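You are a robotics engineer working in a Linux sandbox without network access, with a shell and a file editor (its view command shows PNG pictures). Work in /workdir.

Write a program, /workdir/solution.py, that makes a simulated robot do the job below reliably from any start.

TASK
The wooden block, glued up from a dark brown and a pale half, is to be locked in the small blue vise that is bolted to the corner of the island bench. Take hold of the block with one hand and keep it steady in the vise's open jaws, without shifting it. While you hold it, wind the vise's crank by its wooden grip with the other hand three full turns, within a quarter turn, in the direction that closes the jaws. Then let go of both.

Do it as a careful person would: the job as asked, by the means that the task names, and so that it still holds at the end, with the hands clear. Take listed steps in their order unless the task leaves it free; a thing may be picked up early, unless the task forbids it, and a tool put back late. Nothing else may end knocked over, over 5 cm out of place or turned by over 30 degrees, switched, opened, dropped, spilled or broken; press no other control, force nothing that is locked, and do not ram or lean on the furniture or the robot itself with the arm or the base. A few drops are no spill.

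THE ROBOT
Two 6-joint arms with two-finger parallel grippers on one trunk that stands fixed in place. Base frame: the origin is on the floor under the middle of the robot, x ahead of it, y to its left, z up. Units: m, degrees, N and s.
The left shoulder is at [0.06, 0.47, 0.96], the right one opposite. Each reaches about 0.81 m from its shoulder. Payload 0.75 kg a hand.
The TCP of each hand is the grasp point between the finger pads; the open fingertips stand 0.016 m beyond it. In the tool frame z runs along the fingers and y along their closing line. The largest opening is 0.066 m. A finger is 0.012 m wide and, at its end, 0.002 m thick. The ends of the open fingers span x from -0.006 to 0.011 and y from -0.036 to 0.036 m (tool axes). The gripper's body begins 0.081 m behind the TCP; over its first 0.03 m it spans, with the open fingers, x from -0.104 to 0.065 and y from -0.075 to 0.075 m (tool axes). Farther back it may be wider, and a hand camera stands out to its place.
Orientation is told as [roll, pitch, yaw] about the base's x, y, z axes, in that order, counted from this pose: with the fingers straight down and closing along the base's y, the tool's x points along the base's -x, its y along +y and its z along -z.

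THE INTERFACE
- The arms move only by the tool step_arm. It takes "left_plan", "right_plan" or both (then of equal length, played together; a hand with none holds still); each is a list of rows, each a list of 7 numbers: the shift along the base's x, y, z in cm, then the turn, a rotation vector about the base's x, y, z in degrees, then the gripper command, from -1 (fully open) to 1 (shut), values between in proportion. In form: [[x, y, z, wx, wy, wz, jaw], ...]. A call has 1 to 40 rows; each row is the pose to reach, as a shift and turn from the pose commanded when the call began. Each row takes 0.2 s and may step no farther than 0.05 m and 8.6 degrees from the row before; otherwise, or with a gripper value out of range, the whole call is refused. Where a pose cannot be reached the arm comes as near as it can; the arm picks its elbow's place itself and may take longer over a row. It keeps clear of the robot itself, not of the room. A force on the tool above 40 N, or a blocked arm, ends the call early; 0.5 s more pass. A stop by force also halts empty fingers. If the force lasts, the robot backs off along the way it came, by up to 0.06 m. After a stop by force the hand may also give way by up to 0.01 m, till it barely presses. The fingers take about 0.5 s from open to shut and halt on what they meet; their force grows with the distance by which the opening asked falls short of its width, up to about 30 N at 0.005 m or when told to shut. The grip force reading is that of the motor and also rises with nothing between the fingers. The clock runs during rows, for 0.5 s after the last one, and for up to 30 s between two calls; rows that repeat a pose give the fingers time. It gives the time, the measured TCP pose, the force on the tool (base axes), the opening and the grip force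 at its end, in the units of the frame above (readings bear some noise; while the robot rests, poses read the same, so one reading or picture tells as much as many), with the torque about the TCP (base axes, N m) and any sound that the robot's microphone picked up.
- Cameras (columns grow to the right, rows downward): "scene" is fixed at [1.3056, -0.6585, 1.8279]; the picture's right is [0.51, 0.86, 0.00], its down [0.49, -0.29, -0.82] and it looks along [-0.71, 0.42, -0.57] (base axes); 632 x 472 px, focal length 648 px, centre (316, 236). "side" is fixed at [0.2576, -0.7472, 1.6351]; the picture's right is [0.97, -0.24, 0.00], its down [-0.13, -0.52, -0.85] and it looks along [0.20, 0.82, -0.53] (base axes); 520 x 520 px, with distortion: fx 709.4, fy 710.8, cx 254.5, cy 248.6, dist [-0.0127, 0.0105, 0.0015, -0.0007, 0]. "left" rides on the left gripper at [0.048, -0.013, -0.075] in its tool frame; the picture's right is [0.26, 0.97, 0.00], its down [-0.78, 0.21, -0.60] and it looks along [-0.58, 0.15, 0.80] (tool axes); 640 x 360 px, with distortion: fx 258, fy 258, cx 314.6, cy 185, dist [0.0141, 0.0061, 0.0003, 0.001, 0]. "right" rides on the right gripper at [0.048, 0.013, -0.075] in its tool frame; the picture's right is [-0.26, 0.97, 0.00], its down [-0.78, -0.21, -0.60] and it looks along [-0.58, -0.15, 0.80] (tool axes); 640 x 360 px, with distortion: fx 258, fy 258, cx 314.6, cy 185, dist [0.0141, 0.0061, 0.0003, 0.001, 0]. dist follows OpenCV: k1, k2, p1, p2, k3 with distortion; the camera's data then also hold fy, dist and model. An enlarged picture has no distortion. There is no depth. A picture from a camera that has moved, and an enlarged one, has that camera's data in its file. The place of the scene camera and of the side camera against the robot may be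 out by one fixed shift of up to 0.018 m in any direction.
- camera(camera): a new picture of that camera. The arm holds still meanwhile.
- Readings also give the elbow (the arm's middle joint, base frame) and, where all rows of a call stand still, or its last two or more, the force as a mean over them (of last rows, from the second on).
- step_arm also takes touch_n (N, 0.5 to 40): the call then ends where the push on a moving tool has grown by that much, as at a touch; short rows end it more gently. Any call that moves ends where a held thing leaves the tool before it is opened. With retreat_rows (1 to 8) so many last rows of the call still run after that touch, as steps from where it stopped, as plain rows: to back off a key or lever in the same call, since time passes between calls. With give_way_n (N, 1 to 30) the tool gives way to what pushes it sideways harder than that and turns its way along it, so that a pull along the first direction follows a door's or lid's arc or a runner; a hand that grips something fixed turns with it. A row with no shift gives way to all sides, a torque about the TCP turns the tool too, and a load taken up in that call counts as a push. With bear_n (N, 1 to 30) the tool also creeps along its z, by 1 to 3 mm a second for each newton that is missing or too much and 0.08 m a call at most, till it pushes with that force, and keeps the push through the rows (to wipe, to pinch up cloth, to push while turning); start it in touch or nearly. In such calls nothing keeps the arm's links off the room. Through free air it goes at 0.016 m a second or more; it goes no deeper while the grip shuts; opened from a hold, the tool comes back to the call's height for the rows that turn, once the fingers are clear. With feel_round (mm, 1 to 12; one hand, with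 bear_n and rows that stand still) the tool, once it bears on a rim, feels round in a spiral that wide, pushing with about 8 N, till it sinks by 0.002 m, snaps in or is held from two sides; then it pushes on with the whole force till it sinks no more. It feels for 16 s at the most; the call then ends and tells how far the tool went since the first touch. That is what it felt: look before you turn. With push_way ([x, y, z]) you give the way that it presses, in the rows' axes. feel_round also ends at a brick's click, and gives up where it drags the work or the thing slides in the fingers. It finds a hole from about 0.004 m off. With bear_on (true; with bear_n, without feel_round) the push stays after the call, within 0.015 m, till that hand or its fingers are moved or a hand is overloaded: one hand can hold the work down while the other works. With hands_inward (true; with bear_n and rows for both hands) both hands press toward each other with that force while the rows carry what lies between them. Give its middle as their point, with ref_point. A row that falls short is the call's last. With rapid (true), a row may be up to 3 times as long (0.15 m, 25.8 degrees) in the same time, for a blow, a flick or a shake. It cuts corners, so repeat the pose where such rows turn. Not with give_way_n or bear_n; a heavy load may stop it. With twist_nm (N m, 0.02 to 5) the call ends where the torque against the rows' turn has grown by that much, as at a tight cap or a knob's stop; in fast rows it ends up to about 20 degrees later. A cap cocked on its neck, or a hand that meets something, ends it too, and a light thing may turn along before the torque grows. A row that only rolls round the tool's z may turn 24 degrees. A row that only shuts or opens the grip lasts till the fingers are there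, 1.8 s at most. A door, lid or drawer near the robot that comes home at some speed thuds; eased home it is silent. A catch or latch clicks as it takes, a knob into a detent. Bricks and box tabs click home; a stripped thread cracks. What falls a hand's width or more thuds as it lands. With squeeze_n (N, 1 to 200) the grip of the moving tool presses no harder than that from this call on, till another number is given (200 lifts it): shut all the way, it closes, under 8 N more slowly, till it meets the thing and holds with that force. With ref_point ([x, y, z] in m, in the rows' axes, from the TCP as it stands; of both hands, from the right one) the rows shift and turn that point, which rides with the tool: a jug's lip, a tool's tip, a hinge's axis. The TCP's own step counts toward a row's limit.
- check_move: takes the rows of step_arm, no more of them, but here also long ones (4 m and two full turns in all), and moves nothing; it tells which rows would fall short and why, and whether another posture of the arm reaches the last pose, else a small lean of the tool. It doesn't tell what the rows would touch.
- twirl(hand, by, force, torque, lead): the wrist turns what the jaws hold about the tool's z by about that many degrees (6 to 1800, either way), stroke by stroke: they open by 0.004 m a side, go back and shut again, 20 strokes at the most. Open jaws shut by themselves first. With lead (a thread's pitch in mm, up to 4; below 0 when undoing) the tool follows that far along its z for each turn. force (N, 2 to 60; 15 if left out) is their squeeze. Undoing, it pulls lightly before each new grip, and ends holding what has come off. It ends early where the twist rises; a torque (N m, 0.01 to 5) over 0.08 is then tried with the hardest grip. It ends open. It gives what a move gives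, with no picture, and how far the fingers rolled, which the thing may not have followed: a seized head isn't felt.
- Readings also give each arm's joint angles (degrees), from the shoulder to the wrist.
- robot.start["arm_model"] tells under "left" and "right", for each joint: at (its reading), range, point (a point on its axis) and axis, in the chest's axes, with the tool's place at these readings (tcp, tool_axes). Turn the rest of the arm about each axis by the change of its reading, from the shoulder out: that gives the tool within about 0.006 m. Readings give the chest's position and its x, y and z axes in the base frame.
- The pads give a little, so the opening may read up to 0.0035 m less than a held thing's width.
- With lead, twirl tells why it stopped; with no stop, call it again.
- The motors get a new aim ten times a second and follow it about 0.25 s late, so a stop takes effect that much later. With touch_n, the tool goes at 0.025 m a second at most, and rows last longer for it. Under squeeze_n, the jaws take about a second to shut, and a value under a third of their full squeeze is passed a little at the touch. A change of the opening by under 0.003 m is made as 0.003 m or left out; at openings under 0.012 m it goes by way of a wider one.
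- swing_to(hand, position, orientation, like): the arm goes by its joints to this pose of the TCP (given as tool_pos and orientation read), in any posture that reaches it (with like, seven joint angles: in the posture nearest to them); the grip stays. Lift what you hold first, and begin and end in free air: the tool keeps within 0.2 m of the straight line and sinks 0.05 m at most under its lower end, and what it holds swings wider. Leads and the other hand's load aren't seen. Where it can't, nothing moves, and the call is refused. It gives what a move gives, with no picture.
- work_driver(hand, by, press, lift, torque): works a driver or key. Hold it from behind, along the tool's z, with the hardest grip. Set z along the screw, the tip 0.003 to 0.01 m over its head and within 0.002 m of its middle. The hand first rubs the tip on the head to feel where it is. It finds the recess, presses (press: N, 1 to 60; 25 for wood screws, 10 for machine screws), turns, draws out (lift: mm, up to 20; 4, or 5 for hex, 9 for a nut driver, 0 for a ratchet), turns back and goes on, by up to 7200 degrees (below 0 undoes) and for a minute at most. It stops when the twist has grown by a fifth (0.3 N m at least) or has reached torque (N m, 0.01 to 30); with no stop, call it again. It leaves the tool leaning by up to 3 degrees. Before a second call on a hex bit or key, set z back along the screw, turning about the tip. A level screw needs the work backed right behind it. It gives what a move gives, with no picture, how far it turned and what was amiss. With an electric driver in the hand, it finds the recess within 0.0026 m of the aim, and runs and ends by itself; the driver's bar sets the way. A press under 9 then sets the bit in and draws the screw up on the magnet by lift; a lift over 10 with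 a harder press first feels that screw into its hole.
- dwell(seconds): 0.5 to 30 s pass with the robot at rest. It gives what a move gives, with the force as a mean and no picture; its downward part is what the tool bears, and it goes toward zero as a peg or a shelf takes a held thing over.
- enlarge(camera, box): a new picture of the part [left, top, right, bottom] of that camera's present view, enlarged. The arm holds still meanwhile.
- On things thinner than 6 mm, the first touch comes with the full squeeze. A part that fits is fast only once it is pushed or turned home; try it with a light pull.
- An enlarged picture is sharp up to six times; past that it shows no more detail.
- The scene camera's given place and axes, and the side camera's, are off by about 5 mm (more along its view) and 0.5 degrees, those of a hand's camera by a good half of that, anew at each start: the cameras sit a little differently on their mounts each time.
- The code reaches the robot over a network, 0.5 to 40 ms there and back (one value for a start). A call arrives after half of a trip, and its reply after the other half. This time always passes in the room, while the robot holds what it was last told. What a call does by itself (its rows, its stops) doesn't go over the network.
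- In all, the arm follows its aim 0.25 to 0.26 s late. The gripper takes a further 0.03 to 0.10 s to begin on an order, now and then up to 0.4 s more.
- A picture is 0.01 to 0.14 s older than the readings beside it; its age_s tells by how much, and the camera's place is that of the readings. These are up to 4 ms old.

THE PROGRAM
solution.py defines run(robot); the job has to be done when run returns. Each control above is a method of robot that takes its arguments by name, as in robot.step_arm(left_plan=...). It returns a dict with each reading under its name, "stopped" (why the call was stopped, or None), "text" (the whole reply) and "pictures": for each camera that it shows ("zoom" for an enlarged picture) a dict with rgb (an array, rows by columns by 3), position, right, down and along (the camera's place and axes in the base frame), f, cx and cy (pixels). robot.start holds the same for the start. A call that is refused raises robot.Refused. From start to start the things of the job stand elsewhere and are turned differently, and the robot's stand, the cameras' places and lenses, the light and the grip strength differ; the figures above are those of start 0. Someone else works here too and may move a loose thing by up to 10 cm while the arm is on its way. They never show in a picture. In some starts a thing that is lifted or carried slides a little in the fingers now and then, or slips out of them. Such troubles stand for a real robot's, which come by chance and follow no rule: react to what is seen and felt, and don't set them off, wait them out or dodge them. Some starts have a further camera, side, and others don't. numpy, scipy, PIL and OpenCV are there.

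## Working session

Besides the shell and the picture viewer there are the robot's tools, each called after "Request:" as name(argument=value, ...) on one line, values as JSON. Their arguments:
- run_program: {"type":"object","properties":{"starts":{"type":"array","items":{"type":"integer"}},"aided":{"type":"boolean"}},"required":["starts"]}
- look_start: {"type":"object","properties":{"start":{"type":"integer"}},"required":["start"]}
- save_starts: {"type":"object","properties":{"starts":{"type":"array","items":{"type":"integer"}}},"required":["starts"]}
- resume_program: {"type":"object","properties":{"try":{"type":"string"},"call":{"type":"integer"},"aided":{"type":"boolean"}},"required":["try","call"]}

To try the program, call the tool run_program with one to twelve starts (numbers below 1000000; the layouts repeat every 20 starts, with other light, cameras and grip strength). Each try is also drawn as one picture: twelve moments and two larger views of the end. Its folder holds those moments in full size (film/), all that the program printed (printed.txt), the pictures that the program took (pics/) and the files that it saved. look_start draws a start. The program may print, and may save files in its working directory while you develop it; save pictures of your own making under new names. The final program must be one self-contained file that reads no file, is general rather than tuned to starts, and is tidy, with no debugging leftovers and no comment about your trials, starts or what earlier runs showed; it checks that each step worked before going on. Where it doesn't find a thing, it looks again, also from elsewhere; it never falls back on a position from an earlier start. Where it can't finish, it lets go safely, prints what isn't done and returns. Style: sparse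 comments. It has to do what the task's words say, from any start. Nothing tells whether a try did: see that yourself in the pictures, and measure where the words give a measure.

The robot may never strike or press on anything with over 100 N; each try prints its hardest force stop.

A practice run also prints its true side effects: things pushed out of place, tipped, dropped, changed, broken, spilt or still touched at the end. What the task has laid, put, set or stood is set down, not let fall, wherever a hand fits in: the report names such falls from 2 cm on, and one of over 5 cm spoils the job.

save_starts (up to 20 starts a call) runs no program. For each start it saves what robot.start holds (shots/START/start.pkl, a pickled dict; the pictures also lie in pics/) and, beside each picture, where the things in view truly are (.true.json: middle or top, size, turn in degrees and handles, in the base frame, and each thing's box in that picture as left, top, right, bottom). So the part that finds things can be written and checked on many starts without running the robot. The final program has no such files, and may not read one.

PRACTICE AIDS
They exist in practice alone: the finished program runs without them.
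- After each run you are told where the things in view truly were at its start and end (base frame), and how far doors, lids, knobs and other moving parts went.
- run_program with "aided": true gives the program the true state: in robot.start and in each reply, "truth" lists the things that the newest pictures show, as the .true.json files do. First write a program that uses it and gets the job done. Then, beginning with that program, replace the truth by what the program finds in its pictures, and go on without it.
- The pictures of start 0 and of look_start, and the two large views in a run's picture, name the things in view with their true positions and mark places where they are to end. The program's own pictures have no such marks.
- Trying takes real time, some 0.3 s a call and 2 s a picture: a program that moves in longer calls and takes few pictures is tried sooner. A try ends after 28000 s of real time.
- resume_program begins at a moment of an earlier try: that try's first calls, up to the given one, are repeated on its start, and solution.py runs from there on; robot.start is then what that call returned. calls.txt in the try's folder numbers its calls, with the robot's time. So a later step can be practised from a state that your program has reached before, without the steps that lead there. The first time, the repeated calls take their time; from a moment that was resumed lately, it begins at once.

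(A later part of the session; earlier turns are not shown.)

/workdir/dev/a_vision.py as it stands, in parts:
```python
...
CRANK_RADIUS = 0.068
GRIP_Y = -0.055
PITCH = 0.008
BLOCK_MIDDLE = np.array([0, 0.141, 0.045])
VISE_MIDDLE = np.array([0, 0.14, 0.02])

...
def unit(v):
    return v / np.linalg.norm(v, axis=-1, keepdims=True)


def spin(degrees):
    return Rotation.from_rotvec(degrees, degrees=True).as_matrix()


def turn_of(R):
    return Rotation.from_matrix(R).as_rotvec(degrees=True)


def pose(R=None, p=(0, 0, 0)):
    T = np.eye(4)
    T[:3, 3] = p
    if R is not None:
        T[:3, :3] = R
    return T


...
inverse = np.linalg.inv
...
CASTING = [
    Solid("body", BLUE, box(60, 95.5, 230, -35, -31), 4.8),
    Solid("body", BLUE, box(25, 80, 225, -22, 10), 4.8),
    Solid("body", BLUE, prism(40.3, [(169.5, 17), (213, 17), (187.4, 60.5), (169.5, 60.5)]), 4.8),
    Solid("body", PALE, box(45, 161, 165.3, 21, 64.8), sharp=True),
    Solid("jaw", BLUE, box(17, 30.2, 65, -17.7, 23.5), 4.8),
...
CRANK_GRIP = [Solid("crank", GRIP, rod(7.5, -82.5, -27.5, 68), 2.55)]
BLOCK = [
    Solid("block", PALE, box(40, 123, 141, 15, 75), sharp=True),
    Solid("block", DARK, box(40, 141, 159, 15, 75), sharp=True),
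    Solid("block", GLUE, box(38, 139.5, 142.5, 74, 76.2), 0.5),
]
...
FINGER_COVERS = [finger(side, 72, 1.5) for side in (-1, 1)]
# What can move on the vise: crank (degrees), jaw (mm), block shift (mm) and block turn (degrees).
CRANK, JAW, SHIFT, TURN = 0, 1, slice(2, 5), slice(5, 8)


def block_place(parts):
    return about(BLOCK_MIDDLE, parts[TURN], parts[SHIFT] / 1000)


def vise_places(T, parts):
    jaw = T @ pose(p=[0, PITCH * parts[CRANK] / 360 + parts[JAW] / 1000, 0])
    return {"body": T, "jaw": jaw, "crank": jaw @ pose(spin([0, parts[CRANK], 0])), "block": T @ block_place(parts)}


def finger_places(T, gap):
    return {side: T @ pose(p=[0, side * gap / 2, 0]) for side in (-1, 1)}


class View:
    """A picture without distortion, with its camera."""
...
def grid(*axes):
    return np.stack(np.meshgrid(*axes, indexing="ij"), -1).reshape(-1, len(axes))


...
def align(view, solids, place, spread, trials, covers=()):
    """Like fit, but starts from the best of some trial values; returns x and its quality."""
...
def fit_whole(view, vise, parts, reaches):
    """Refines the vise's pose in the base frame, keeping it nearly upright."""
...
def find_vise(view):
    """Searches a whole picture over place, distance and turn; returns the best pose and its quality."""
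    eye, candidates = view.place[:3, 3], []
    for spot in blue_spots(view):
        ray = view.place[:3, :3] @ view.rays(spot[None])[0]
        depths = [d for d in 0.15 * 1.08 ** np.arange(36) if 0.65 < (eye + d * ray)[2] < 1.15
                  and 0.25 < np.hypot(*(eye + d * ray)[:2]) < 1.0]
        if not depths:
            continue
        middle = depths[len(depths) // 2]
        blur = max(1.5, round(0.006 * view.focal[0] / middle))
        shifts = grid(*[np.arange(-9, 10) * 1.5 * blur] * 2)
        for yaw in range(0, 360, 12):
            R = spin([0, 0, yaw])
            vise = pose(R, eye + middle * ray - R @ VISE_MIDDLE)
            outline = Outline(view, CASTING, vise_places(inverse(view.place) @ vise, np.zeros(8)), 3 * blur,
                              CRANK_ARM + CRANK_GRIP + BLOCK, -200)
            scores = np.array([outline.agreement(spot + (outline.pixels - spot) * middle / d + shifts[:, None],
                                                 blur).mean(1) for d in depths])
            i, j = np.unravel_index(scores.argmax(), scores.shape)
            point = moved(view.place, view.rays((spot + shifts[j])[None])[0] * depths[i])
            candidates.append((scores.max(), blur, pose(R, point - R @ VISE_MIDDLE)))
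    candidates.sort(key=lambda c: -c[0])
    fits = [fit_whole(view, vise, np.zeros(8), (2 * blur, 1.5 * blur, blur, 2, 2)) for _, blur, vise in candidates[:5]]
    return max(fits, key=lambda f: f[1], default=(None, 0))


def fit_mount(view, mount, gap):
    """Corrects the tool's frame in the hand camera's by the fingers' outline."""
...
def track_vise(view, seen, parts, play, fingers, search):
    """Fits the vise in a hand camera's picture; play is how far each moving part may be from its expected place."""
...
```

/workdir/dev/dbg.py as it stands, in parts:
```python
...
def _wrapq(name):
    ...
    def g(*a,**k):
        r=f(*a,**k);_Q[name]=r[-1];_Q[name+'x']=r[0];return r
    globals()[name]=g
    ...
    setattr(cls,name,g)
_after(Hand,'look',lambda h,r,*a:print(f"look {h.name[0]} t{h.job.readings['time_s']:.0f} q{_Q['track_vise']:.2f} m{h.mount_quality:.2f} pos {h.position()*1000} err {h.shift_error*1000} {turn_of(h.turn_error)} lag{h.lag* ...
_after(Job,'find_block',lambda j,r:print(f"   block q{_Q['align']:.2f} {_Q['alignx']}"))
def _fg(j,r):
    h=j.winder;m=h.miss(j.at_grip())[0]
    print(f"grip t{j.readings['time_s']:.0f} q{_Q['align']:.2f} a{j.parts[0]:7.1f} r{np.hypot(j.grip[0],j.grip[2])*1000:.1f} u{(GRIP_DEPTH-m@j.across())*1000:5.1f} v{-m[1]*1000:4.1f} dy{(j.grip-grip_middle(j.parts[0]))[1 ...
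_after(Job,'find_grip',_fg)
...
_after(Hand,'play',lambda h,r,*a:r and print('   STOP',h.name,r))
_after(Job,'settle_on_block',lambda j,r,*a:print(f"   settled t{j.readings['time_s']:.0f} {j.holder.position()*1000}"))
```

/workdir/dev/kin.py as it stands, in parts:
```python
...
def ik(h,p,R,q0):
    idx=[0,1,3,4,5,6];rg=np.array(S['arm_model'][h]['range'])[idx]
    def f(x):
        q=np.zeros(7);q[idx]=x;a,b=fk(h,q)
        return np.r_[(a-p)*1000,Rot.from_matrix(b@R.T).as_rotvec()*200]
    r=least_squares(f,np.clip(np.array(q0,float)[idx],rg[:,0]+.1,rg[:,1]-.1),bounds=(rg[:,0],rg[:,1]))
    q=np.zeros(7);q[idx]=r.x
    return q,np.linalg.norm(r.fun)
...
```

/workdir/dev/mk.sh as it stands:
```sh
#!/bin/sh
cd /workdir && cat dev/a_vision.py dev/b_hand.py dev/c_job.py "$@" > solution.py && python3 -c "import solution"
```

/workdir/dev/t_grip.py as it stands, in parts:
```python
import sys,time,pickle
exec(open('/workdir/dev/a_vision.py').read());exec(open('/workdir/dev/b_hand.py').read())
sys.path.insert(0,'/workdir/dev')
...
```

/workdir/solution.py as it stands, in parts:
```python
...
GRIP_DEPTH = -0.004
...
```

```bash
cd /workdir && cat > dev/b_hand.py <<'E'


class Trouble(Exception):
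    pass


DOWNWARD = np.diag([-1.0, 1, -1])
OPENING = 0.066
ZERO = np.zeros(3)
X, Y, Z = np.eye(3)


def frame(z, y):
    return np.c_[np.cross(y, z), y, z]


class Hand:
    """One arm with its camera. It works in the vise's frame, on the readings plus the error last seen."""

    def __init__(self, job, name):
        self.job, self.name = job, name
        self.jaw = -1.0
        self.shift_error, self.turn_error = ZERO, np.eye(3)
        self.lag = self.free_lag = ZERO
        self.mount, self.mount_quality, self.view = None, -1, None
        self.way_out = []

    def reading(self, what):
        return self.job.readings[f"{self.name}_{what}"]

    def read_pose(self):
        R = Rotation.from_euler("xyz", self.reading("orientation"), degrees=True).as_matrix()
        return inverse(self.job.vise) @ pose(R @ DOWNWARD, self.reading("tool_pos"))

    def true_pose(self):
        read = self.read_pose()
        return pose(self.turn_error @ read[:3, :3], read[:3, 3] + self.shift_error)

    def position(self):
        return self.true_pose()[:3, 3]

    def force(self):
        return self.job.vise[:3, :3].T @ self.reading("force")

    def sideways(self):
        """The direction in which the shoulder's upright joint alone swings the hand."""
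        start = self.job.robot.start
        shoulder = np.add(start["chest position"], start["arm_model"][self.name]["point"][0])
        return self.job.vise[:3, :3].T @ unit(np.cross(Z, self.reading("elbow") - shoulder))

    def miss(self, goal):
        now = self.true_pose()
        return goal[:3, 3] - now[:3, 3], turn_of(goal[:3, :3] @ now[:3, :3].T)

    def play(self, steps, **options):
        """Runs rows of shift (m) and turn (degrees); returns why the call stopped, if it did."""
        axes, command = self.job.vise[:3, :3], self.position() + self.lag + steps[-1][0]
        rows = [np.r_[axes @ shift * 100, axes @ turn, self.jaw].tolist() for shift, turn in steps]
        stop = self.job.call("step_arm", **{f"{self.name}_plan": rows}, **options)
        self.lag = ZERO if stop else command - self.position()
        return stop

    def move_by(self, shift, turn=ZERO, stride=0.02):
        count = int(np.clip(np.ceil(max(np.linalg.norm(shift) / stride, np.linalg.norm(turn) / 5)), 1, 38))
        steps = [(shift * k / count, turn * k / count) for k in range(1, count + 1)]
        stop = self.play(steps + steps[-1:] * 2)
        if stop:
            raise Trouble(f"the {self.name} hand was held up ({stop})")

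    def move_to(self, goal, stride=0.02):
        self.move_by(*self.miss(goal), stride)

    def swing_to(self, goal, like):
        aim = self.job.vise @ goal
        angles = Rotation.from_matrix(aim[:3, :3] @ DOWNWARD).as_euler("xyz", degrees=True)
        stop = self.job.call("swing_to", hand=self.name, position=aim[:3, 3].tolist(), orientation=angles.tolist(),
                             like=like)
        if stop:
            raise Trouble(f"the {self.name} hand was held up ({stop})")
        self.lag = (goal - self.read_pose())[:3, 3]

    def set_opening(self, opening, **options):
        self.jaw = 1 - 2 * opening / OPENING
        self.play([(ZERO, ZERO)] * 4, **options)

    def grasp(self, squeeze):
        self.free_lag = self.lag
        self.set_opening(0, squeeze_n=squeeze)

    def holds(self, narrowest, widest):
        return self.jaw == 1 and narrowest < self.reading("finger_gap") < widest

    def release(self):
        """Takes the strain off the arm first, so that the hand does not jump as it opens."""
        if self.jaw == 1:
            self.play([((self.free_lag - self.lag) * k / 4, ZERO) for k in range(1, 5)])
        if self.jaw > -1:
            self.set_opening(OPENING)

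    def withdraw(self):
        self.release()
        while self.way_out:
            self.move_by(self.way_out.pop(0))

    def take_picture(self):
        self.view = View(self.job.picture(self.name))
        gap = self.reading("finger_gap")
        if gap > 0.06 and self.mount_quality < 0.75:
            mount, quality = fit_mount(self.view, inverse(self.view.place) @ self.job.vise @ self.read_pose(), gap)
            if quality > self.mount_quality:
                self.mount, self.mount_quality = mount, quality

    def seen_vise(self):
        return self.mount @ inverse(self.true_pose())

    def seen_fingers(self):
        return finger_places(self.mount, self.reading("finger_gap"))

    def look(self, play=FIXED, search=False, crank_turns=(0,)):
        """Finds the vise in a new picture and from it the hand's true pose; tells whether it did."""
        self.take_picture()
        guesses = [self.job.parts + turn * np.eye(len(FIXED))[CRANK] for turn in crank_turns]
        seen, parts, quality = max((track_vise(self.view, self.seen_vise(), parts, play, self.seen_fingers(), search)
                                    for parts in guesses), key=lambda f: f[2])
        if quality < 0.4:
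            return False
        true, read = inverse(seen) @ self.mount, self.read_pose()
        self.shift_error, self.turn_error = true[:3, 3] - read[:3, 3], true[:3, :3] @ read[:3, :3].T
        self.job.parts = parts
        return True

    def get_bearings(self, vantages, **options):
        for goal in vantages:
            self.move_to(goal)
            if self.look(search=True, **options):
                return
        raise Trouble(f"the {self.name} camera does not find the vise")
E
cat > dev/c_job.py <<'E'


# Three turns bring the jaw onto the block; a little more clamps it.
THREE_TURNS, CLAMPING, STEP = 1080, 18, 20
HOLD_HEIGHT = 0.086
WINDING_POSTURE = [30, 35, 0, 85, -45, -40, -40]


def grip_middle(angle):
    return spin([0, angle, 0]) @ [0, GRIP_Y + PITCH * angle / 360, CRANK_RADIUS]


def friction_lead(angle):
    """How far the command has to run ahead of the hand for the soft joints to follow the crank."""
    return np.array([0.003, 0, 0.02]) * np.clip(1.5 * spin([0, angle + 15, 0]) @ X, -1, 1)


class Job:
    def __init__(self, robot):
        self.robot, self.readings = robot, robot.start
        self.vise, self.parts = np.eye(4), np.zeros(len(FIXED))
        self.holder, self.winder = Hand(self, "left"), Hand(self, "right")
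        self.forward = 1
        self.grip = None
        self.wound = 0.0

    def call(self, control, **arguments):
        self.readings = getattr(self.robot, control)(**arguments)
        return self.readings["stopped"]

    def picture(self, camera):
        return self.robot.camera(camera=camera)["pictures"][camera]

    def survey(self):
        """Yields pictures: the fixed cameras', then new ones with each hand in turn looking over the bench."""
        pictures = self.robot.start["pictures"]
        fixed = [name for name in ("scene", "side") if name in pictures]
        yield [pictures[name] for name in fixed]
        for side, scout, other in ((1, self.holder, self.winder), (-1, self.winder, self.holder)):
            other.move_to(pose(DOWNWARD, [0.28, -0.47 * side, 1.2]))
            for y in (0.2, 0.05):
                scout.move_to(pose(DOWNWARD, [0.28, y * side, 1.2]))
                yield [self.picture(name) for name in (*fixed, scout.name)]

    def locate_vise(self):
        for pictures in self.survey():
            vise, quality = max((find_vise(View(picture)) for picture in pictures), key=lambda f: f[1])
            if quality > 0.45:
                self.vise = vise
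                # The hand on the crank's side winds. The vise's x times forward points away from the robot.
                if vise[0, 0] < 0:
                    self.holder, self.winder, self.forward = self.winder, self.holder, -1
                return
        raise Trouble("the vise was not found")

    def over_block(self, back=0.0, up=0.0):
        """The pose that pinches the block's top just above the jaws, or one behind and above it."""
        lean = spin([0, -32 * self.forward, 0]) @ frame(-Z, self.forward * Y)
        x, y, _ = BLOCK_MIDDLE + self.parts[SHIFT] / 1000
        return pose(spin(self.parts[TURN] * Z) @ lean, [x - self.forward * (back + 0.004), y + 0.0007, HOLD_HEIGHT + up])

    def find_block(self):
        """Measures the block's place between the jaws in the holding hand's last picture."""
        hand = self.holder
        seen, fingers = hand.seen_vise(), hand.seen_fingers()

        def parts_at(x):
            return np.r_[self.parts[:2], x[0], x[1], 0, 0, 0, x[2]]

        x, quality = align(hand.view, BLOCK, lambda x: {**vise_places(seen, parts_at(x)), **fingers}, [40, 20, 5],
                           grid(np.arange(-40.0, 41, 2), np.arange(-20.0, 3), [0]), CASTING + FINGER_COVERS)
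        if quality > 0.35:
            self.parts = parts_at(x)
        return quality > 0.35

    def sink_to(self, up):
        """Sinks and swings only: with friction in the joints, any change of reach lets the hand drop."""
        hand = self.holder
        for _ in range(10):
            (_, aside, rise), _ = hand.miss(self.over_block(up=up))
            if abs(aside) < 0.0007 and rise > -0.0007:
                return
            hand.move_by(hand.sideways() * aside / hand.sideways()[1] + 0.7 * min(rise, 0) * Z, stride=0.001)

    def come_down_on_block(self):
        hand = self.holder
        for back, up, stride in ((0.05, 0.05, 0.02), (0, 0.04, 0.006), (0, 0.022, 0.003)):
            hand.move_to(self.over_block(back, up), stride)
            if not (hand.look() and self.find_block()):
                return False
        self.sink_to(0.005)
        hand.set_opening(0.048)
        if not hand.look():
            return False
        self.sink_to(0)
        shift, turn = hand.miss(self.over_block())
        return np.all(np.abs(shift) < [0.012, 0.0015, 0.002]) and np.linalg.norm(turn) < 3

    def take_block(self):
        hand = self.holder
        hand.move_to(self.over_block(0.13, 0.15))
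        for _ in range(5):
            hand.way_out = [0.06 * Z, 0.05 * Z - 0.11 * self.forward * X]
            hand.get_bearings([self.over_block(*spot) for spot in ((0.12, 0.08), (0.15, 0.12), (0.08, 0.12))])
            if self.come_down_on_block():
                hand.grasp(15)
                if self.holds_block():
                    return
            hand.withdraw()
        raise Trouble("the block could not be taken hold of in the vise")

    def holds_block(self):
        return self.holder.holds(0.031, 0.039)

    def across(self):
        """The direction across the grip, in the plane of the pads, toward the fingertips."""
        return spin([0, 20 * self.forward, 0]) @ X * self.forward

    def facing_crank(self, position):
        slant = np.radians(35)
        return pose(frame(np.sin(slant) * self.across() + np.cos(slant) * Y, np.cross(Y, self.across())), position)

    def at_grip(self, back=0.0):
        """The grip rolls toward the palm on its way down and out on its way up; the depth leaves room for that."""
        depth = 0.002 - 0.005 * self.forward * np.sin(np.radians(self.parts[CRANK] + 45))
        return self.facing_crank(self.grip + depth * self.across() - back * Y)

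    def crank_vantages(self):
        return [self.facing_crank([x * self.forward, y, z])
                for x, y, z in ((-0.07, -0.22, 0.09), (-0.1, -0.25, 0.13), (-0.02, -0.25, 0.13))]

    def place_grip(self, grip):
        turn = (np.degrees(np.arctan2(grip[0], grip[2])) - self.parts[CRANK] + 180) % 360 - 180
        self.grip = grip
        self.parts[CRANK] += turn

    def find_grip(self):
        """Finds the grip near its expected place in a new picture, and from it the crank's angle."""
        hand = self.winder
        hand.take_picture()
        crank, fingers = hand.seen_vise() @ pose(p=self.grip - grip_middle(0)), hand.seen_fingers()
        x, quality = align(hand.view, CRANK_GRIP, lambda x: {"crank": crank @ pose(p=x / 1000), **fingers}, [10, 5, 10],
                           grid(np.arange(-12.0, 13), [-4, 0, 4], np.arange(-12.0, 13)), FINGER_COVERS)
        grip = self.grip + x / 1000
        found = quality > 0.4 and abs(np.hypot(grip[0], grip[2]) - CRANK_RADIUS) < 0.012
        if found:
            self.place_grip(grip)
        return found

    def reach_grip(self):
        hand = self.winder
        hand.get_bearings(self.crank_vantages(), play=CRANK_FREE, crank_turns=(0, -15, 15, -30, 30))
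        self.grip = grip_middle(self.parts[CRANK])
        hand.way_out = [-0.07 * Y, -0.07 * Y + 0.03 * Z - 0.03 * self.forward * X]
        for back in (0.1, 0.06):
            hand.move_to(self.at_grip(back))
            hand.look(CRANK_FREE)
            self.grip = grip_middle(self.parts[CRANK])
        if not self.find_grip():
            return False
        hand.move_to(self.at_grip(), stride=0.01)
        hand.look(CRANK_FREE)
        self.grip = grip_middle(self.parts[CRANK])
        return True

    def centre_on_grip(self):
        for attempt in range(8):
            if not self.find_grip():
                return False
            shift, turn = self.winder.miss(self.at_grip())
            if abs(shift @ self.across()) < 0.002 + 0.0004 * attempt and np.linalg.norm(shift) < 0.006 + 0.001 * attempt:
                return True
            self.winder.move_by(shift, turn, stride=0.005)
        return False

    def take_grip(self):
        hand = self.winder
        for _ in range(4):
            if (hand.way_out or self.reach_grip()) and self.centre_on_grip():
                hand.grasp(8)
                if self.holds_grip():
                    return
            hand.withdraw()
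        raise Trouble("the crank's grip could not be taken hold of")

    def holds_grip(self):
        return self.winder.holds(0.011, 0.023)

    def turn_crank(self, step):
        """Leads the grip on by some degrees, drawing it back to its depth; tells whether it still sits well."""
        hand, angle, across = self.winder, self.parts[CRANK], self.across()
        draw = np.clip(hand.miss(self.at_grip())[0] @ across, -0.003, 0.003) * across
        push = hand.force() * [1, 1, 0]
        relief = 0.0003 * push * (1 - 20 / max(np.linalg.norm(push), 20))
        path = [grip_middle(a) + friction_lead(a) for a in np.linspace(angle, angle + step, 5)]
        before = hand.position()
        stop = hand.play([(path[k] - path[0] + (draw + relief) * k / 4, ZERO) for k in range(1, 5)])
        self.place_grip(self.grip + (hand.position() - before) * [1, 0, 1])
        in_hand = self.find_grip() and self.holds_grip()
        offset = hand.position() - self.grip
        return in_hand and not stop and -0.009 < offset @ across < 0.018 and abs(offset[1]) < 0.01

    def wind(self):
        first, stalls = self.parts[CRANK], 0
        for _ in range(150):
            if not self.holds_block():
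                self.holder.withdraw()
                self.take_block()
            step = min(STEP, THREE_TURNS + CLAMPING - self.wound + 2)
            sits_well = self.turn_crank(step)
            gain, self.wound = self.parts[CRANK] - first - self.wound, self.parts[CRANK] - first
            stalls = stalls + 1 if gain < 0.2 * step else 0
            if self.wound > THREE_TURNS + CLAMPING - 4 or (stalls >= 2 and self.wound > THREE_TURNS - 30):
                return
            if stalls >= 5:
                break
            if not sits_well:
                self.winder.release()
                self.take_grip()
        raise Trouble("the crank does not turn any farther")

    def check_clamped(self):
        hand = self.holder
        hand.get_bearings([self.over_block(*spot) for spot in ((0.1, 0.1), (0.14, 0.12))], play=JAW_FREE)
        if not self.find_block():
            raise Trouble("the block is not seen in the vise")
        if JAW_GAP - jaw_travel(self.parts) > 0.003:
            raise Trouble("the jaws have not closed on the block")

    def let_go(self):
        for hand in (self.winder, self.holder):
            try:
                hand.withdraw()
            except (Trouble, self.robot.Refused) as trouble:
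                print(f"Not done: the {hand.name} hand is not clear: {trouble}.")

    def work(self):
        self.locate_vise()
        self.take_block()
        self.winder.swing_to(self.crank_vantages()[0], WINDING_POSTURE)
        self.take_grip()
        self.wind()
        self.let_go()
        self.check_clamped()


def run(robot):
    job = Job(robot)
    try:
        job.work()
    except (Trouble, robot.Refused) as trouble:
        print(f"Not done: {trouble}. The crank has been wound {job.wound / 360:.2f} of 3 turns.")
        job.let_go()
E
python3 - <<'E'
s=open('/workdir/dev/a_vision.py').read()
s=s.replace('''CRANK, JAW, SHIFT, TURN = 0, 1, slice(2, 5), slice(5, 8)
''','''CRANK, JAW, SHIFT, TURN = 0, 1, slice(2, 5), slice(5, 8)
FIXED = np.zeros(8)
CRANK_FREE, JAW_FREE = 10 * np.eye(8)[[CRANK, JAW]]


def jaw_travel(parts):
    return PITCH * parts[CRANK] / 360 + parts[JAW] / 1000
''')
s=s.replace("pose(p=[0, PITCH * parts[CRANK] / 360 + parts[JAW] / 1000, 0])","pose(p=[0, jaw_travel(parts), 0])")
s=s.replace("PITCH = 0.008\n","PITCH = 0.008\nJAW_GAP = 0.024\n")
s=s.replace("inverse(view.place) @ vise, np.zeros(8))","inverse(view.place) @ vise, FIXED)").replace("fit_whole(view, vise, np.zeros(8),","fit_whole(view, vise, FIXED,")
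open('/workdir/dev/a_vision.py','w').write(s)
s=open('/workdir/dev/dbg.py').read()
s=s.replace("m=h.miss(j.at_grip())[0]","m=h.position()-j.grip").replace("u{(GRIP_DEPTH-m@j.across())*1000:5.1f} v{-m[1]*1000:4.1f}","u{m@j.across()*1000:5.1f} v{m[1]*1000:4.1f}")
s=s.replace("'settle_on_block'","'sink_to'").replace('''{j.holder.position()*1000}"))''','''{j.holder.position()*1000} lag{j.holder.lag*1000} turn{j.holder.miss(j.over_block())[1]}"))''')
s=s.replace("c{h.job.parts[0]:.1f}","c{h.job.parts[0]:.1f} j{h.job.parts[1]:.1f}")
s=s.replace("r=f(*a,**k);_Q[name]=r[-1];","r=f(*a,**k);_Q[name]=r[-1] if name=='align' else max(r[-1],_Q.get(name,0));")
s=s.replace("q{_Q['track_vise']:.2f}","q{_Q.pop('track_vise'):.2f}")
open('/workdir/dev/dbg.py','w').write(s)
E
dev/mk.sh dev/dbg.py; cd dev; python3 - <<'E'
from kin import *
np.set_printoptions(precision=0,suppress=True)
import sys;sys.path.insert(0,'..')
from solution import spin,X,Y
for h,f in(('right',1),('left',-1)):
    V=spin([0,0,0 if f>0 else 180]);ac=spin([0,20*f,0])@X*f;s=np.radians(35)
    R=V@frame(np.sin(s)*ac+np.cos(s)*Y,np.cross(Y,ac))
    print(h,ik(h,np.array([.54,0,.89])+V@[-.07*f,-.22,.09],R,[30,35,0,85,-45,-40,-40]))
E
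```

```text
right (array([ 16. ,  10.9,   0. , 127.5, -56.4, -50.1, -39.1]), np.float64(2.8485146419532356e-13))
left (array([ 16. ,  10.9,   0. , 127.5, -56.3, -50.1, -39.1]), np.float64(3.0935694736985167e-13))
```

Request:
run_program(starts=[0,17], aided=true)

```text
start 0: the program ran to its end; ended at 176 s after 174 calls; force stops 2, the hardest at 40 N; side effects: none; picture: runs/013_start0/film.png
truly, at the start (base frame, m): glued block middle [0.59, 0.141, 0.935], turned 0.0 degrees; vise crank middle [0.59, -0.025, 0.922], turned to 0.0 degrees (shut 0.0, open 1800.0); pouring medium pump middle [0.565, 0.38, 1.025], slid to -0.0 (shut 0.0, open 0.013); pouring medium jar middle [0.55, 0.38, 0.921], turned 90.0 degrees; resin lamp plug middle [0.542, 0.64, 0.935], turned 90.0 degrees; resin lamp cord middle [0.599, 0.614, 0.863]
truly, at the end (base frame, m): glued block middle [0.589, 0.143, 0.938], turned 0.0 degrees; vise crank middle [0.598, -0.001, 0.921], turned to 1093.8 degrees (shut 0.0, open 1800.0); vise jaw middle [0.59, 0.09, 0.917], slid to 0.0243 (shut -0.001, open 0.041); pouring medium pump middle [0.565, 0.38, 1.025], slid to -0.0 (shut 0.0, open 0.013); pouring medium jar middle [0.55, 0.38, 0.921], turned 90.0 degrees; badge press lever middle [0.852, 0.246, 1.143], turned to -0.0 degrees (shut 0.0, open 80.0); badge press ram middle [0.89, 0.21, 0.946], slid to -0.0 (shut -0.001, open 0.036)
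truly, parts that move: vise crank turns from 0 (shut) to 1800 (open) degrees: 0 at the start, 0 to 1094.8 on the way, 1093.8 at the end; pouring medium pump slides from 0 (shut) to 13 (open) mm: -0 at the start, -0 to -0 on the way, -0 at the end; vise jaw slides from -1 (shut) to 41 (open) mm: 0 at the start, 0 to 24.3 on the way, 24.3 at the end; badge press lever turns from 0 (shut) to 80 (open) degrees: -0 at the start, -0 to -0 on the way, -0 at the end; badge press ram slides from -1 (shut) to 36 (open) mm: -0 at the start, -0 to -0 on the way, -0 at the end; badge press die tray slides from 0 (shut) to 85 (open) mm: 0 at the start, 0 to 0 on the way, 0 at the end
.7] lag[-0.8  6.6 45.4] g16.8 35.6  |[589, 142, 940] 0.0 1 969.8 
   STOP right stopped in row 3 (right hand): the force on the tool passed its limit at 40 N (the readings are from after the stop); the commanded pose is now the measured one
grip t133 q0.78 a  972.2 r68.6 u  6.9 v-6.9 dy-1.2 F[1.9, 1.2, 1.3] lag[0. 0. 0.] g16.8 35.6  |[589, 142, 940] 0.0 1 972.0 
   open r 0.066 -> 0.0657 0.0 pos [-58.9 -41.3 -24.8]
grip t137 q0.83 a  972.0 r68.7 u  7.2 v-7.0 dy-0.9 F[2.5, 0.8, -0.4] lag[ 1.6  1.6 12.7] g65.7 35.6  |[589, 142, 940] 0.0 1 971.7 
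grip t138 q0.85 a  971.6 r68.7 u  2.0 v 2.5 dy-0.5 F[-5.2, -4.1, 6.8] lag[-0.7 -1.2 -6.1] g65.7 35.6  |[589, 142, 939] 0.0 1 971.6 
grip t140 q0.69 a  971.6 r68.7 u  8.1 v-0.1 dy-0.7 F[3.9, 1.8, 3.5] lag[-3.2 -0.9 -8.1] g65.7 35.6  |[589, 142, 939] 0.0 0 971.6 
   open r 0 -> 0.0165 8.7 pos [-57.7 -34.5 -24.4]
grip t146 q0.71 a  973.5 r68.7 u  6.9 v-1.4 dy-1.4 F[22.3, 16.4, -14.9] lag[-3.5  1.5 16.2] g16.8 35.6  |[589, 142, 938] 0.0 0 973.3 
grip t148 q0.70 a  979.4 r68.7 u  5.9 v-1.6 dy-1.3 F[12.7, 8.2, -18.4] lag[-0.8  3.3 32.5] g17.2 35.6  |[589, 142, 938] 0.0 0 979.5 
grip t149 q0.74 a  996.0 r68.8 u  6.6 v-1.5 dy-0.6 F[7.3, 5.8, -16.9] lag[ 1.   2.5 36.5] g16.8 35.6  |[589, 142, 938] 0.0 0 996.0 
grip t151 q0.80 a 1013.4 r68.5 u  6.6 v-1.1 dy-0.5 F[-1.9, -2.2, -15.3] lag[ 2.   2.  39.8] g16.8 35.6  |[589, 142, 938] 0.0 0 1013.8 
grip t152 q0.81 a 1030.8 r68.4 u  7.4 v-0.3 dy-0.5 F[-2.4, -3.0, -14.6] lag[ 0.7  1.3 38.9] g16.8 35.6  |[589, 142, 938] 0.0 0 1031.1 
grip t154 q0.77 a 1050.8 r68.5 u  3.3 v-0.2 dy-0.7 F[-16.5, -12.5, -8.2] lag[ 1.6  1.4 28.5] g18.2 35.6  |[589, 143, 938] 0.0 0 1051.2 
grip t156 q0.81 a 1071.1 r68.2 u  0.6 v-0.3 dy-0.0 F[-21.7, -17.2, -2.9] lag[ 1.   0.7 18.3] g19.5 35.6  |[589, 143, 938] 0.0 0 1071.5 
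grip t157 q0.74 a 1086.2 r68.3 u  2.7 v 0.6 dy-0.2 F[-19.9, -11.8, 1.3] lag[ 1.4 -1.3  8.6] g18.5 35.6  |[589, 143, 938] 0.0 0 1086.2 
grip t159 q0.76 a 1091.8 r68.3 u  7.2 v 2.8 dy-0.4 F[-20.4, -12.3, 5.3] lag[ 2.5 -3.7  2.3] g16.8 35.6  |[589, 143, 938] 0.0 0 1091.8 
grip t160 q0.68 a 1094.2 r68.3 u  9.3 v 3.1 dy-0.0 F[-23.3, -12.9, 5.8] lag[ 3.2 -4.8 -1.3] g16.2 35.6  |[589, 143, 938] 0.0 0 1094.2 
   open r 0.066 -> 0.066 0.0 pos [ 26.3 -27.4  62. ]
   open l 0.066 -> 0.066 0.1 pos [ -4.2 143.2  90.3]
look l t176 q0.56 m0.86 pos [-111.   135.8  186.9] err [ 4.   4.6 -4.5] [ 0.1 -2.3  0.5] lag[-2.6  6.2 31.6] c1094.2 j-2.3  |[589, 143, 938] 0.0 0 1093.8
   block q0.53 [-0.   0.4  0.4]

start 17: the program ran to its end; ended at 269 s after 255 calls; force stops 3, the hardest at 40 N; side effects: none; picture: runs/013_start17/film.png
truly, at the start (base frame, m): glued block middle [0.54, 0.191, 0.935], turned 0.0 degrees; vise crank middle [0.54, 0.025, 0.922], turned to 0.0 degrees (shut 0.0, open 1800.0); pouring medium pump middle [0.515, 0.43, 1.025], slid to -0.0 (shut 0.0, open 0.013); vise jaw middle [0.54, 0.116, 0.917], slid to 0.0 (shut -0.001, open 0.041); pouring medium jar middle [0.5, 0.43, 0.921], turned 90.0 degrees
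truly, at the end (base frame, m): glued block middle [0.542, 0.193, 0.935], turned 0.0 degrees; vise crank middle [0.546, 0.049, 0.922], turned to 1091.3 degrees (shut 0.0, open 1800.0); vise jaw middle [0.54, 0.14, 0.917], slid to 0.0243 (shut -0.001, open 0.041); pouring medium pump middle [0.515, 0.43, 1.025], slid to -0.0 (shut 0.0, open 0.013); pouring medium jar middle [0.5, 0.43, 0.921], turned 90.0 degrees; badge press lever middle [0.802, 0.296, 1.143], turned to -0.0 degrees (shut 0.0, open 80.0); badge press ram middle [0.84, 0.26, 0.946], slid to -0.0 (shut -0.001, open 0.036)
truly, parts that move: vise crank turns from 0 (shut) to 1800 (open) degrees: 0 at the start, 0 to 1091.4 on the way, 1091.3 at the end; pouring medium pump slides from 0 (shut) to 13 (open) mm: -0 at the start, -0 to -0 on the way, -0 at the end; vise jaw slides from -1 (shut) to 41 (open) mm: 0 at the start, 0 to 24.3 on the way, 24.3 at the end; badge press lever turns from 0 (shut) to 80 (open) degrees: -0 at the start, -0 to -0 on the way, -0 at the end; badge press ram slides from -1 (shut) to 36 (open) mm: -0 at the start, -0 to -0 on the way, -0 at the end; badge press die tray slides from 0 (shut) to 85 (open) mm: 0 at the start, 0 to 0 on the way, 0 at the end; resin lamp start button slides from 0 (shut) to 4 (open) mm: -0 at the start, -0 to -0 on the way, -0 at the end
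 u  6.6 v-1.8 dy-0.3 F[16.7, 16.6, -14.8] lag[-4.5  1.8 16.3] g17.1 35.7  |[542, 192, 935] 0.0 0 963.1 
grip t228 q0.71 a  970.6 r66.7 u  5.5 v-2.7 dy-0.7 F[14.4, 12.5, -18.4] lag[-4.8  4.3 30.1] g17.1 35.7  |[542, 192, 935] 0.0 0 970.5 
grip t230 q0.73 a  980.0 r66.2 u  4.6 v-2.4 dy-1.3 F[12.8, 11.5, -22.6] lag[-3.1  4.7 42.1] g17.7 35.7  |[542, 192, 935] 0.0 0 979.7 
grip t231 q0.70 a  985.3 r65.9 u  4.0 v-2.4 dy-1.6 F[6.9, 5.7, -27.5] lag[ 0.9  5.4 59. ] g17.7 35.7  |[542, 192, 935] 0.0 0 985.0 
grip t233 q0.77 a  985.8 r65.4 u  5.3 v-0.2 dy-1.9 F[5.5, 5.9, -35.8] lag[ 4.6  3.9 81.7] g17.7 35.7  |[542, 192, 935] 0.0 0 985.7 
   STOP right stopped in row 2 (right hand): the arm was blocked (hand on something outside); the commanded pose is now the measured one
grip t234 q0.68 a  985.7 r65.7 u  5.3 v 0.0 dy-1.7 F[0.0, 0.0, 0.3] lag[0. 0. 0.] g17.7 35.7  |[542, 192, 935] 0.0 0 985.9 
   open r 0.066 -> 0.0657 0.1 pos [-60.2 -34.3  -5.9]
grip t237 q0.75 a  985.8 r66.1 u  5.7 v-0.1 dy-1.1 F[-8.2, -5.7, 4.5] lag[ 1.5 -1.1 -6.6] g65.7 35.7  |[542, 192, 935] 0.0 0 985.8 
   open r 0 -> 0.0174 7.3 pos [-60.1 -33.9  -6.9]
grip t243 q0.77 a  985.0 r65.5 u  5.9 v-0.7 dy-2.0 F[1.6, 4.0, -11.3] lag[ 4.7  0.8 19.6] g17.7 35.7  |[542, 192, 935] 0.0 0 985.0 
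grip t245 q0.79 a  991.7 r64.8 u  5.9 v-1.5 dy-2.4 F[-2.1, -1.1, -16.4] lag[ 7.9  2.3 35.9] g18.6 35.7  |[542, 192, 935] 0.0 0 991.8 
grip t247 q0.71 a 1016.5 r65.1 u  8.8 v-0.2 dy-2.4 F[-2.7, -3.6, -13.3] lag[ 4.7  1.  33.9] g17.7 35.7  |[542, 192, 935] 0.0 0 1015.7 
grip t248 q0.84 a 1035.5 r65.1 u  9.1 v 1.5 dy-2.7 F[-6.5, -5.8, -10.8] lag[ 3.1 -0.5 30.8] g17.1 35.7  |[542, 192, 935] 0.0 0 1034.3 
grip t250 q0.67 a 1057.6 r65.3 u  3.7 v 0.6 dy-2.9 F[-16.3, -16.9, -3.9] lag[ 3.5  0.6 18.3] g18.3 35.7  |[542, 192, 935] 0.0 0 1055.8 
grip t251 q0.87 a 1072.8 r65.5 u  4.8 v 0.8 dy-2.3 F[-19.4, -15.8, 0.7] lag[ 5.3 -0.8  9.8] g18.0 35.7  |[542, 193, 935] 0.0 0 1070.5 
grip t253 q0.80 a 1087.9 r65.3 u  8.1 v 1.8 dy-1.9 F[-17.1, -12.7, 4.2] lag[ 5.  -3.1  1.9] g16.8 35.7  |[542, 193, 935] 0.0 0 1085.3 
grip t254 q0.74 a 1094.2 r65.8 u 11.1 v 2.6 dy-1.6 F[-18.0, -13.2, 5.8] lag[ 5.8 -4.4 -3.7] g16.2 35.7  |[542, 193, 935] 0.0 0 1091.2 
   open r 0.066 -> 0.066 0.0 pos [ 27.5 -29.5  56.7]
   open l 0.066 -> 0.0657 0.0 pos [ -1.2 143.   83.7]
look l t269 q0.55 m0.85 pos [-108.6  139.5  186.4] err [ 0.3  5.5 -7.1] [ 1.3 -3.   0.3] lag[-0.4  3.5  4.5] c1094.2 j-1.9  |[542, 193, 935] 0.0 0 1091.3
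   block q0.46 [1.4 1.  0.9]
```

```bash
cd /workdir && cat dev/b_hand.py
```

```text
class Trouble(Exception):
    pass


DOWNWARD = np.diag([-1.0, 1, -1])
OPENING = 0.066
ZERO = np.zeros(3)
X, Y, Z = np.eye(3)


def frame(z, y):
    return np.c_[np.cross(y, z), y, z]


class Hand:
    """One arm with its camera. It works in the vise's frame, on the readings plus the error last seen."""

    def __init__(self, job, name):
        self.job, self.name = job, name
        self.jaw = -1.0
        self.shift_error, self.turn_error = ZERO, np.eye(3)
        self.lag = self.free_lag = ZERO
        self.mount, self.mount_quality, self.view = None, -1, None
        self.way_out = []

    def reading(self, what):
        return self.job.readings[f"{self.name}_{what}"]

    def read_pose(self):
        R = Rotation.from_euler("xyz", self.reading("orientation"), degrees=True).as_matrix()
        return inverse(self.job.vise) @ pose(R @ DOWNWARD, self.reading("tool_pos"))

    def true_pose(self):
        read = self.read_pose()
        return pose(self.turn_error @ read[:3, :3], read[:3, 3] + self.shift_error)

    def position(self):
        return self.true_pose()[:3, 3]

    def force(self):
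        return self.job.vise[:3, :3].T @ self.reading("force")

    def sideways(self):
        """The direction in which the shoulder's upright joint alone swings the hand."""
        start = self.job.robot.start
        shoulder = np.add(start["chest position"], start["arm_model"][self.name]["point"][0])
        return self.job.vise[:3, :3].T @ unit(np.cross(Z, self.reading("elbow") - shoulder))

    def miss(self, goal):
        now = self.true_pose()
        return goal[:3, 3] - now[:3, 3], turn_of(goal[:3, :3] @ now[:3, :3].T)

    def play(self, steps, **options):
        """Runs rows of shift (m) and turn (degrees); returns why the call stopped, if it did."""
        axes, command = self.job.vise[:3, :3], self.position() + self.lag + steps[-1][0]
        rows = [np.r_[axes @ shift * 100, axes @ turn, self.jaw].tolist() for shift, turn in steps]
        stop = self.job.call("step_arm", **{f"{self.name}_plan": rows}, **options)
        self.lag = ZERO if stop else command - self.position()
        return stop

    def move_by(self, shift, turn=ZERO, stride=0.02):
        count = int(np.clip(np.ceil(max(np.linalg.norm(shift) / stride, np.linalg.norm(turn) / 5)), 1, 38))
        steps = [(shift * k / count, turn * k / count) for k in range(1, count + 1)]
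        stop = self.play(steps + steps[-1:] * 2)
        if stop:
            raise Trouble(f"the {self.name} hand was held up ({stop})")

    def move_to(self, goal, stride=0.02):
        self.move_by(*self.miss(goal), stride)

    def swing_to(self, goal, like):
        aim = self.job.vise @ goal
        angles = Rotation.from_matrix(aim[:3, :3] @ DOWNWARD).as_euler("xyz", degrees=True)
        stop = self.job.call("swing_to", hand=self.name, position=aim[:3, 3].tolist(), orientation=angles.tolist(),
                             like=like)
        if stop:
            raise Trouble(f"the {self.name} hand was held up ({stop})")
        self.lag = (goal - self.read_pose())[:3, 3]

    def set_opening(self, opening, **options):
        self.jaw = 1 - 2 * opening / OPENING
        self.play([(ZERO, ZERO)] * 4, **options)

    def grasp(self, squeeze):
        self.free_lag = self.lag
        self.set_opening(0, squeeze_n=squeeze)

    def holds(self, narrowest, widest):
        return self.jaw == 1 and narrowest < self.reading("finger_gap") < widest

    def release(self):
        """Takes the strain off the arm first, so that the hand does not jump as it opens."""
        if self.jaw == 1:
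            self.play([((self.free_lag - self.lag) * k / 4, ZERO) for k in range(1, 5)])
        if self.jaw > -1:
            self.set_opening(OPENING)

    def withdraw(self):
        self.release()
        while self.way_out:
            self.move_by(self.way_out.pop(0))

    def take_picture(self):
        self.view = View(self.job.picture(self.name))
        gap = self.reading("finger_gap")
        if gap > 0.06 and self.mount_quality < 0.75:
            mount, quality = fit_mount(self.view, inverse(self.view.place) @ self.job.vise @ self.read_pose(), gap)
            if quality > self.mount_quality:
                self.mount, self.mount_quality = mount, quality

    def seen_vise(self):
        return self.mount @ inverse(self.true_pose())

    def seen_fingers(self):
        return finger_places(self.mount, self.reading("finger_gap"))

    def look(self, play=FIXED, search=False, crank_turns=(0,)):
        """Finds the vise in a new picture and from it the hand's true pose; tells whether it did."""
        self.take_picture()
        guesses = [self.job.parts + turn * np.eye(len(FIXED))[CRANK] for turn in crank_turns]
        seen, parts, quality = max((track_vise(self.view, self.seen_vise(), parts, play, self.seen_fingers(), search)
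                                    for parts in guesses), key=lambda f: f[2])
        if quality < 0.4:
            return False
        true, read = inverse(seen) @ self.mount, self.read_pose()
        self.shift_error, self.turn_error = true[:3, 3] - read[:3, 3], true[:3, :3] @ read[:3, :3].T
        self.job.parts = parts
        return True

    def get_bearings(self, vantages, **options):
        for goal in vantages:
            self.move_to(goal)
            if self.look(search=True, **options):
                return
        raise Trouble(f"the {self.name} camera does not find the vise")
```

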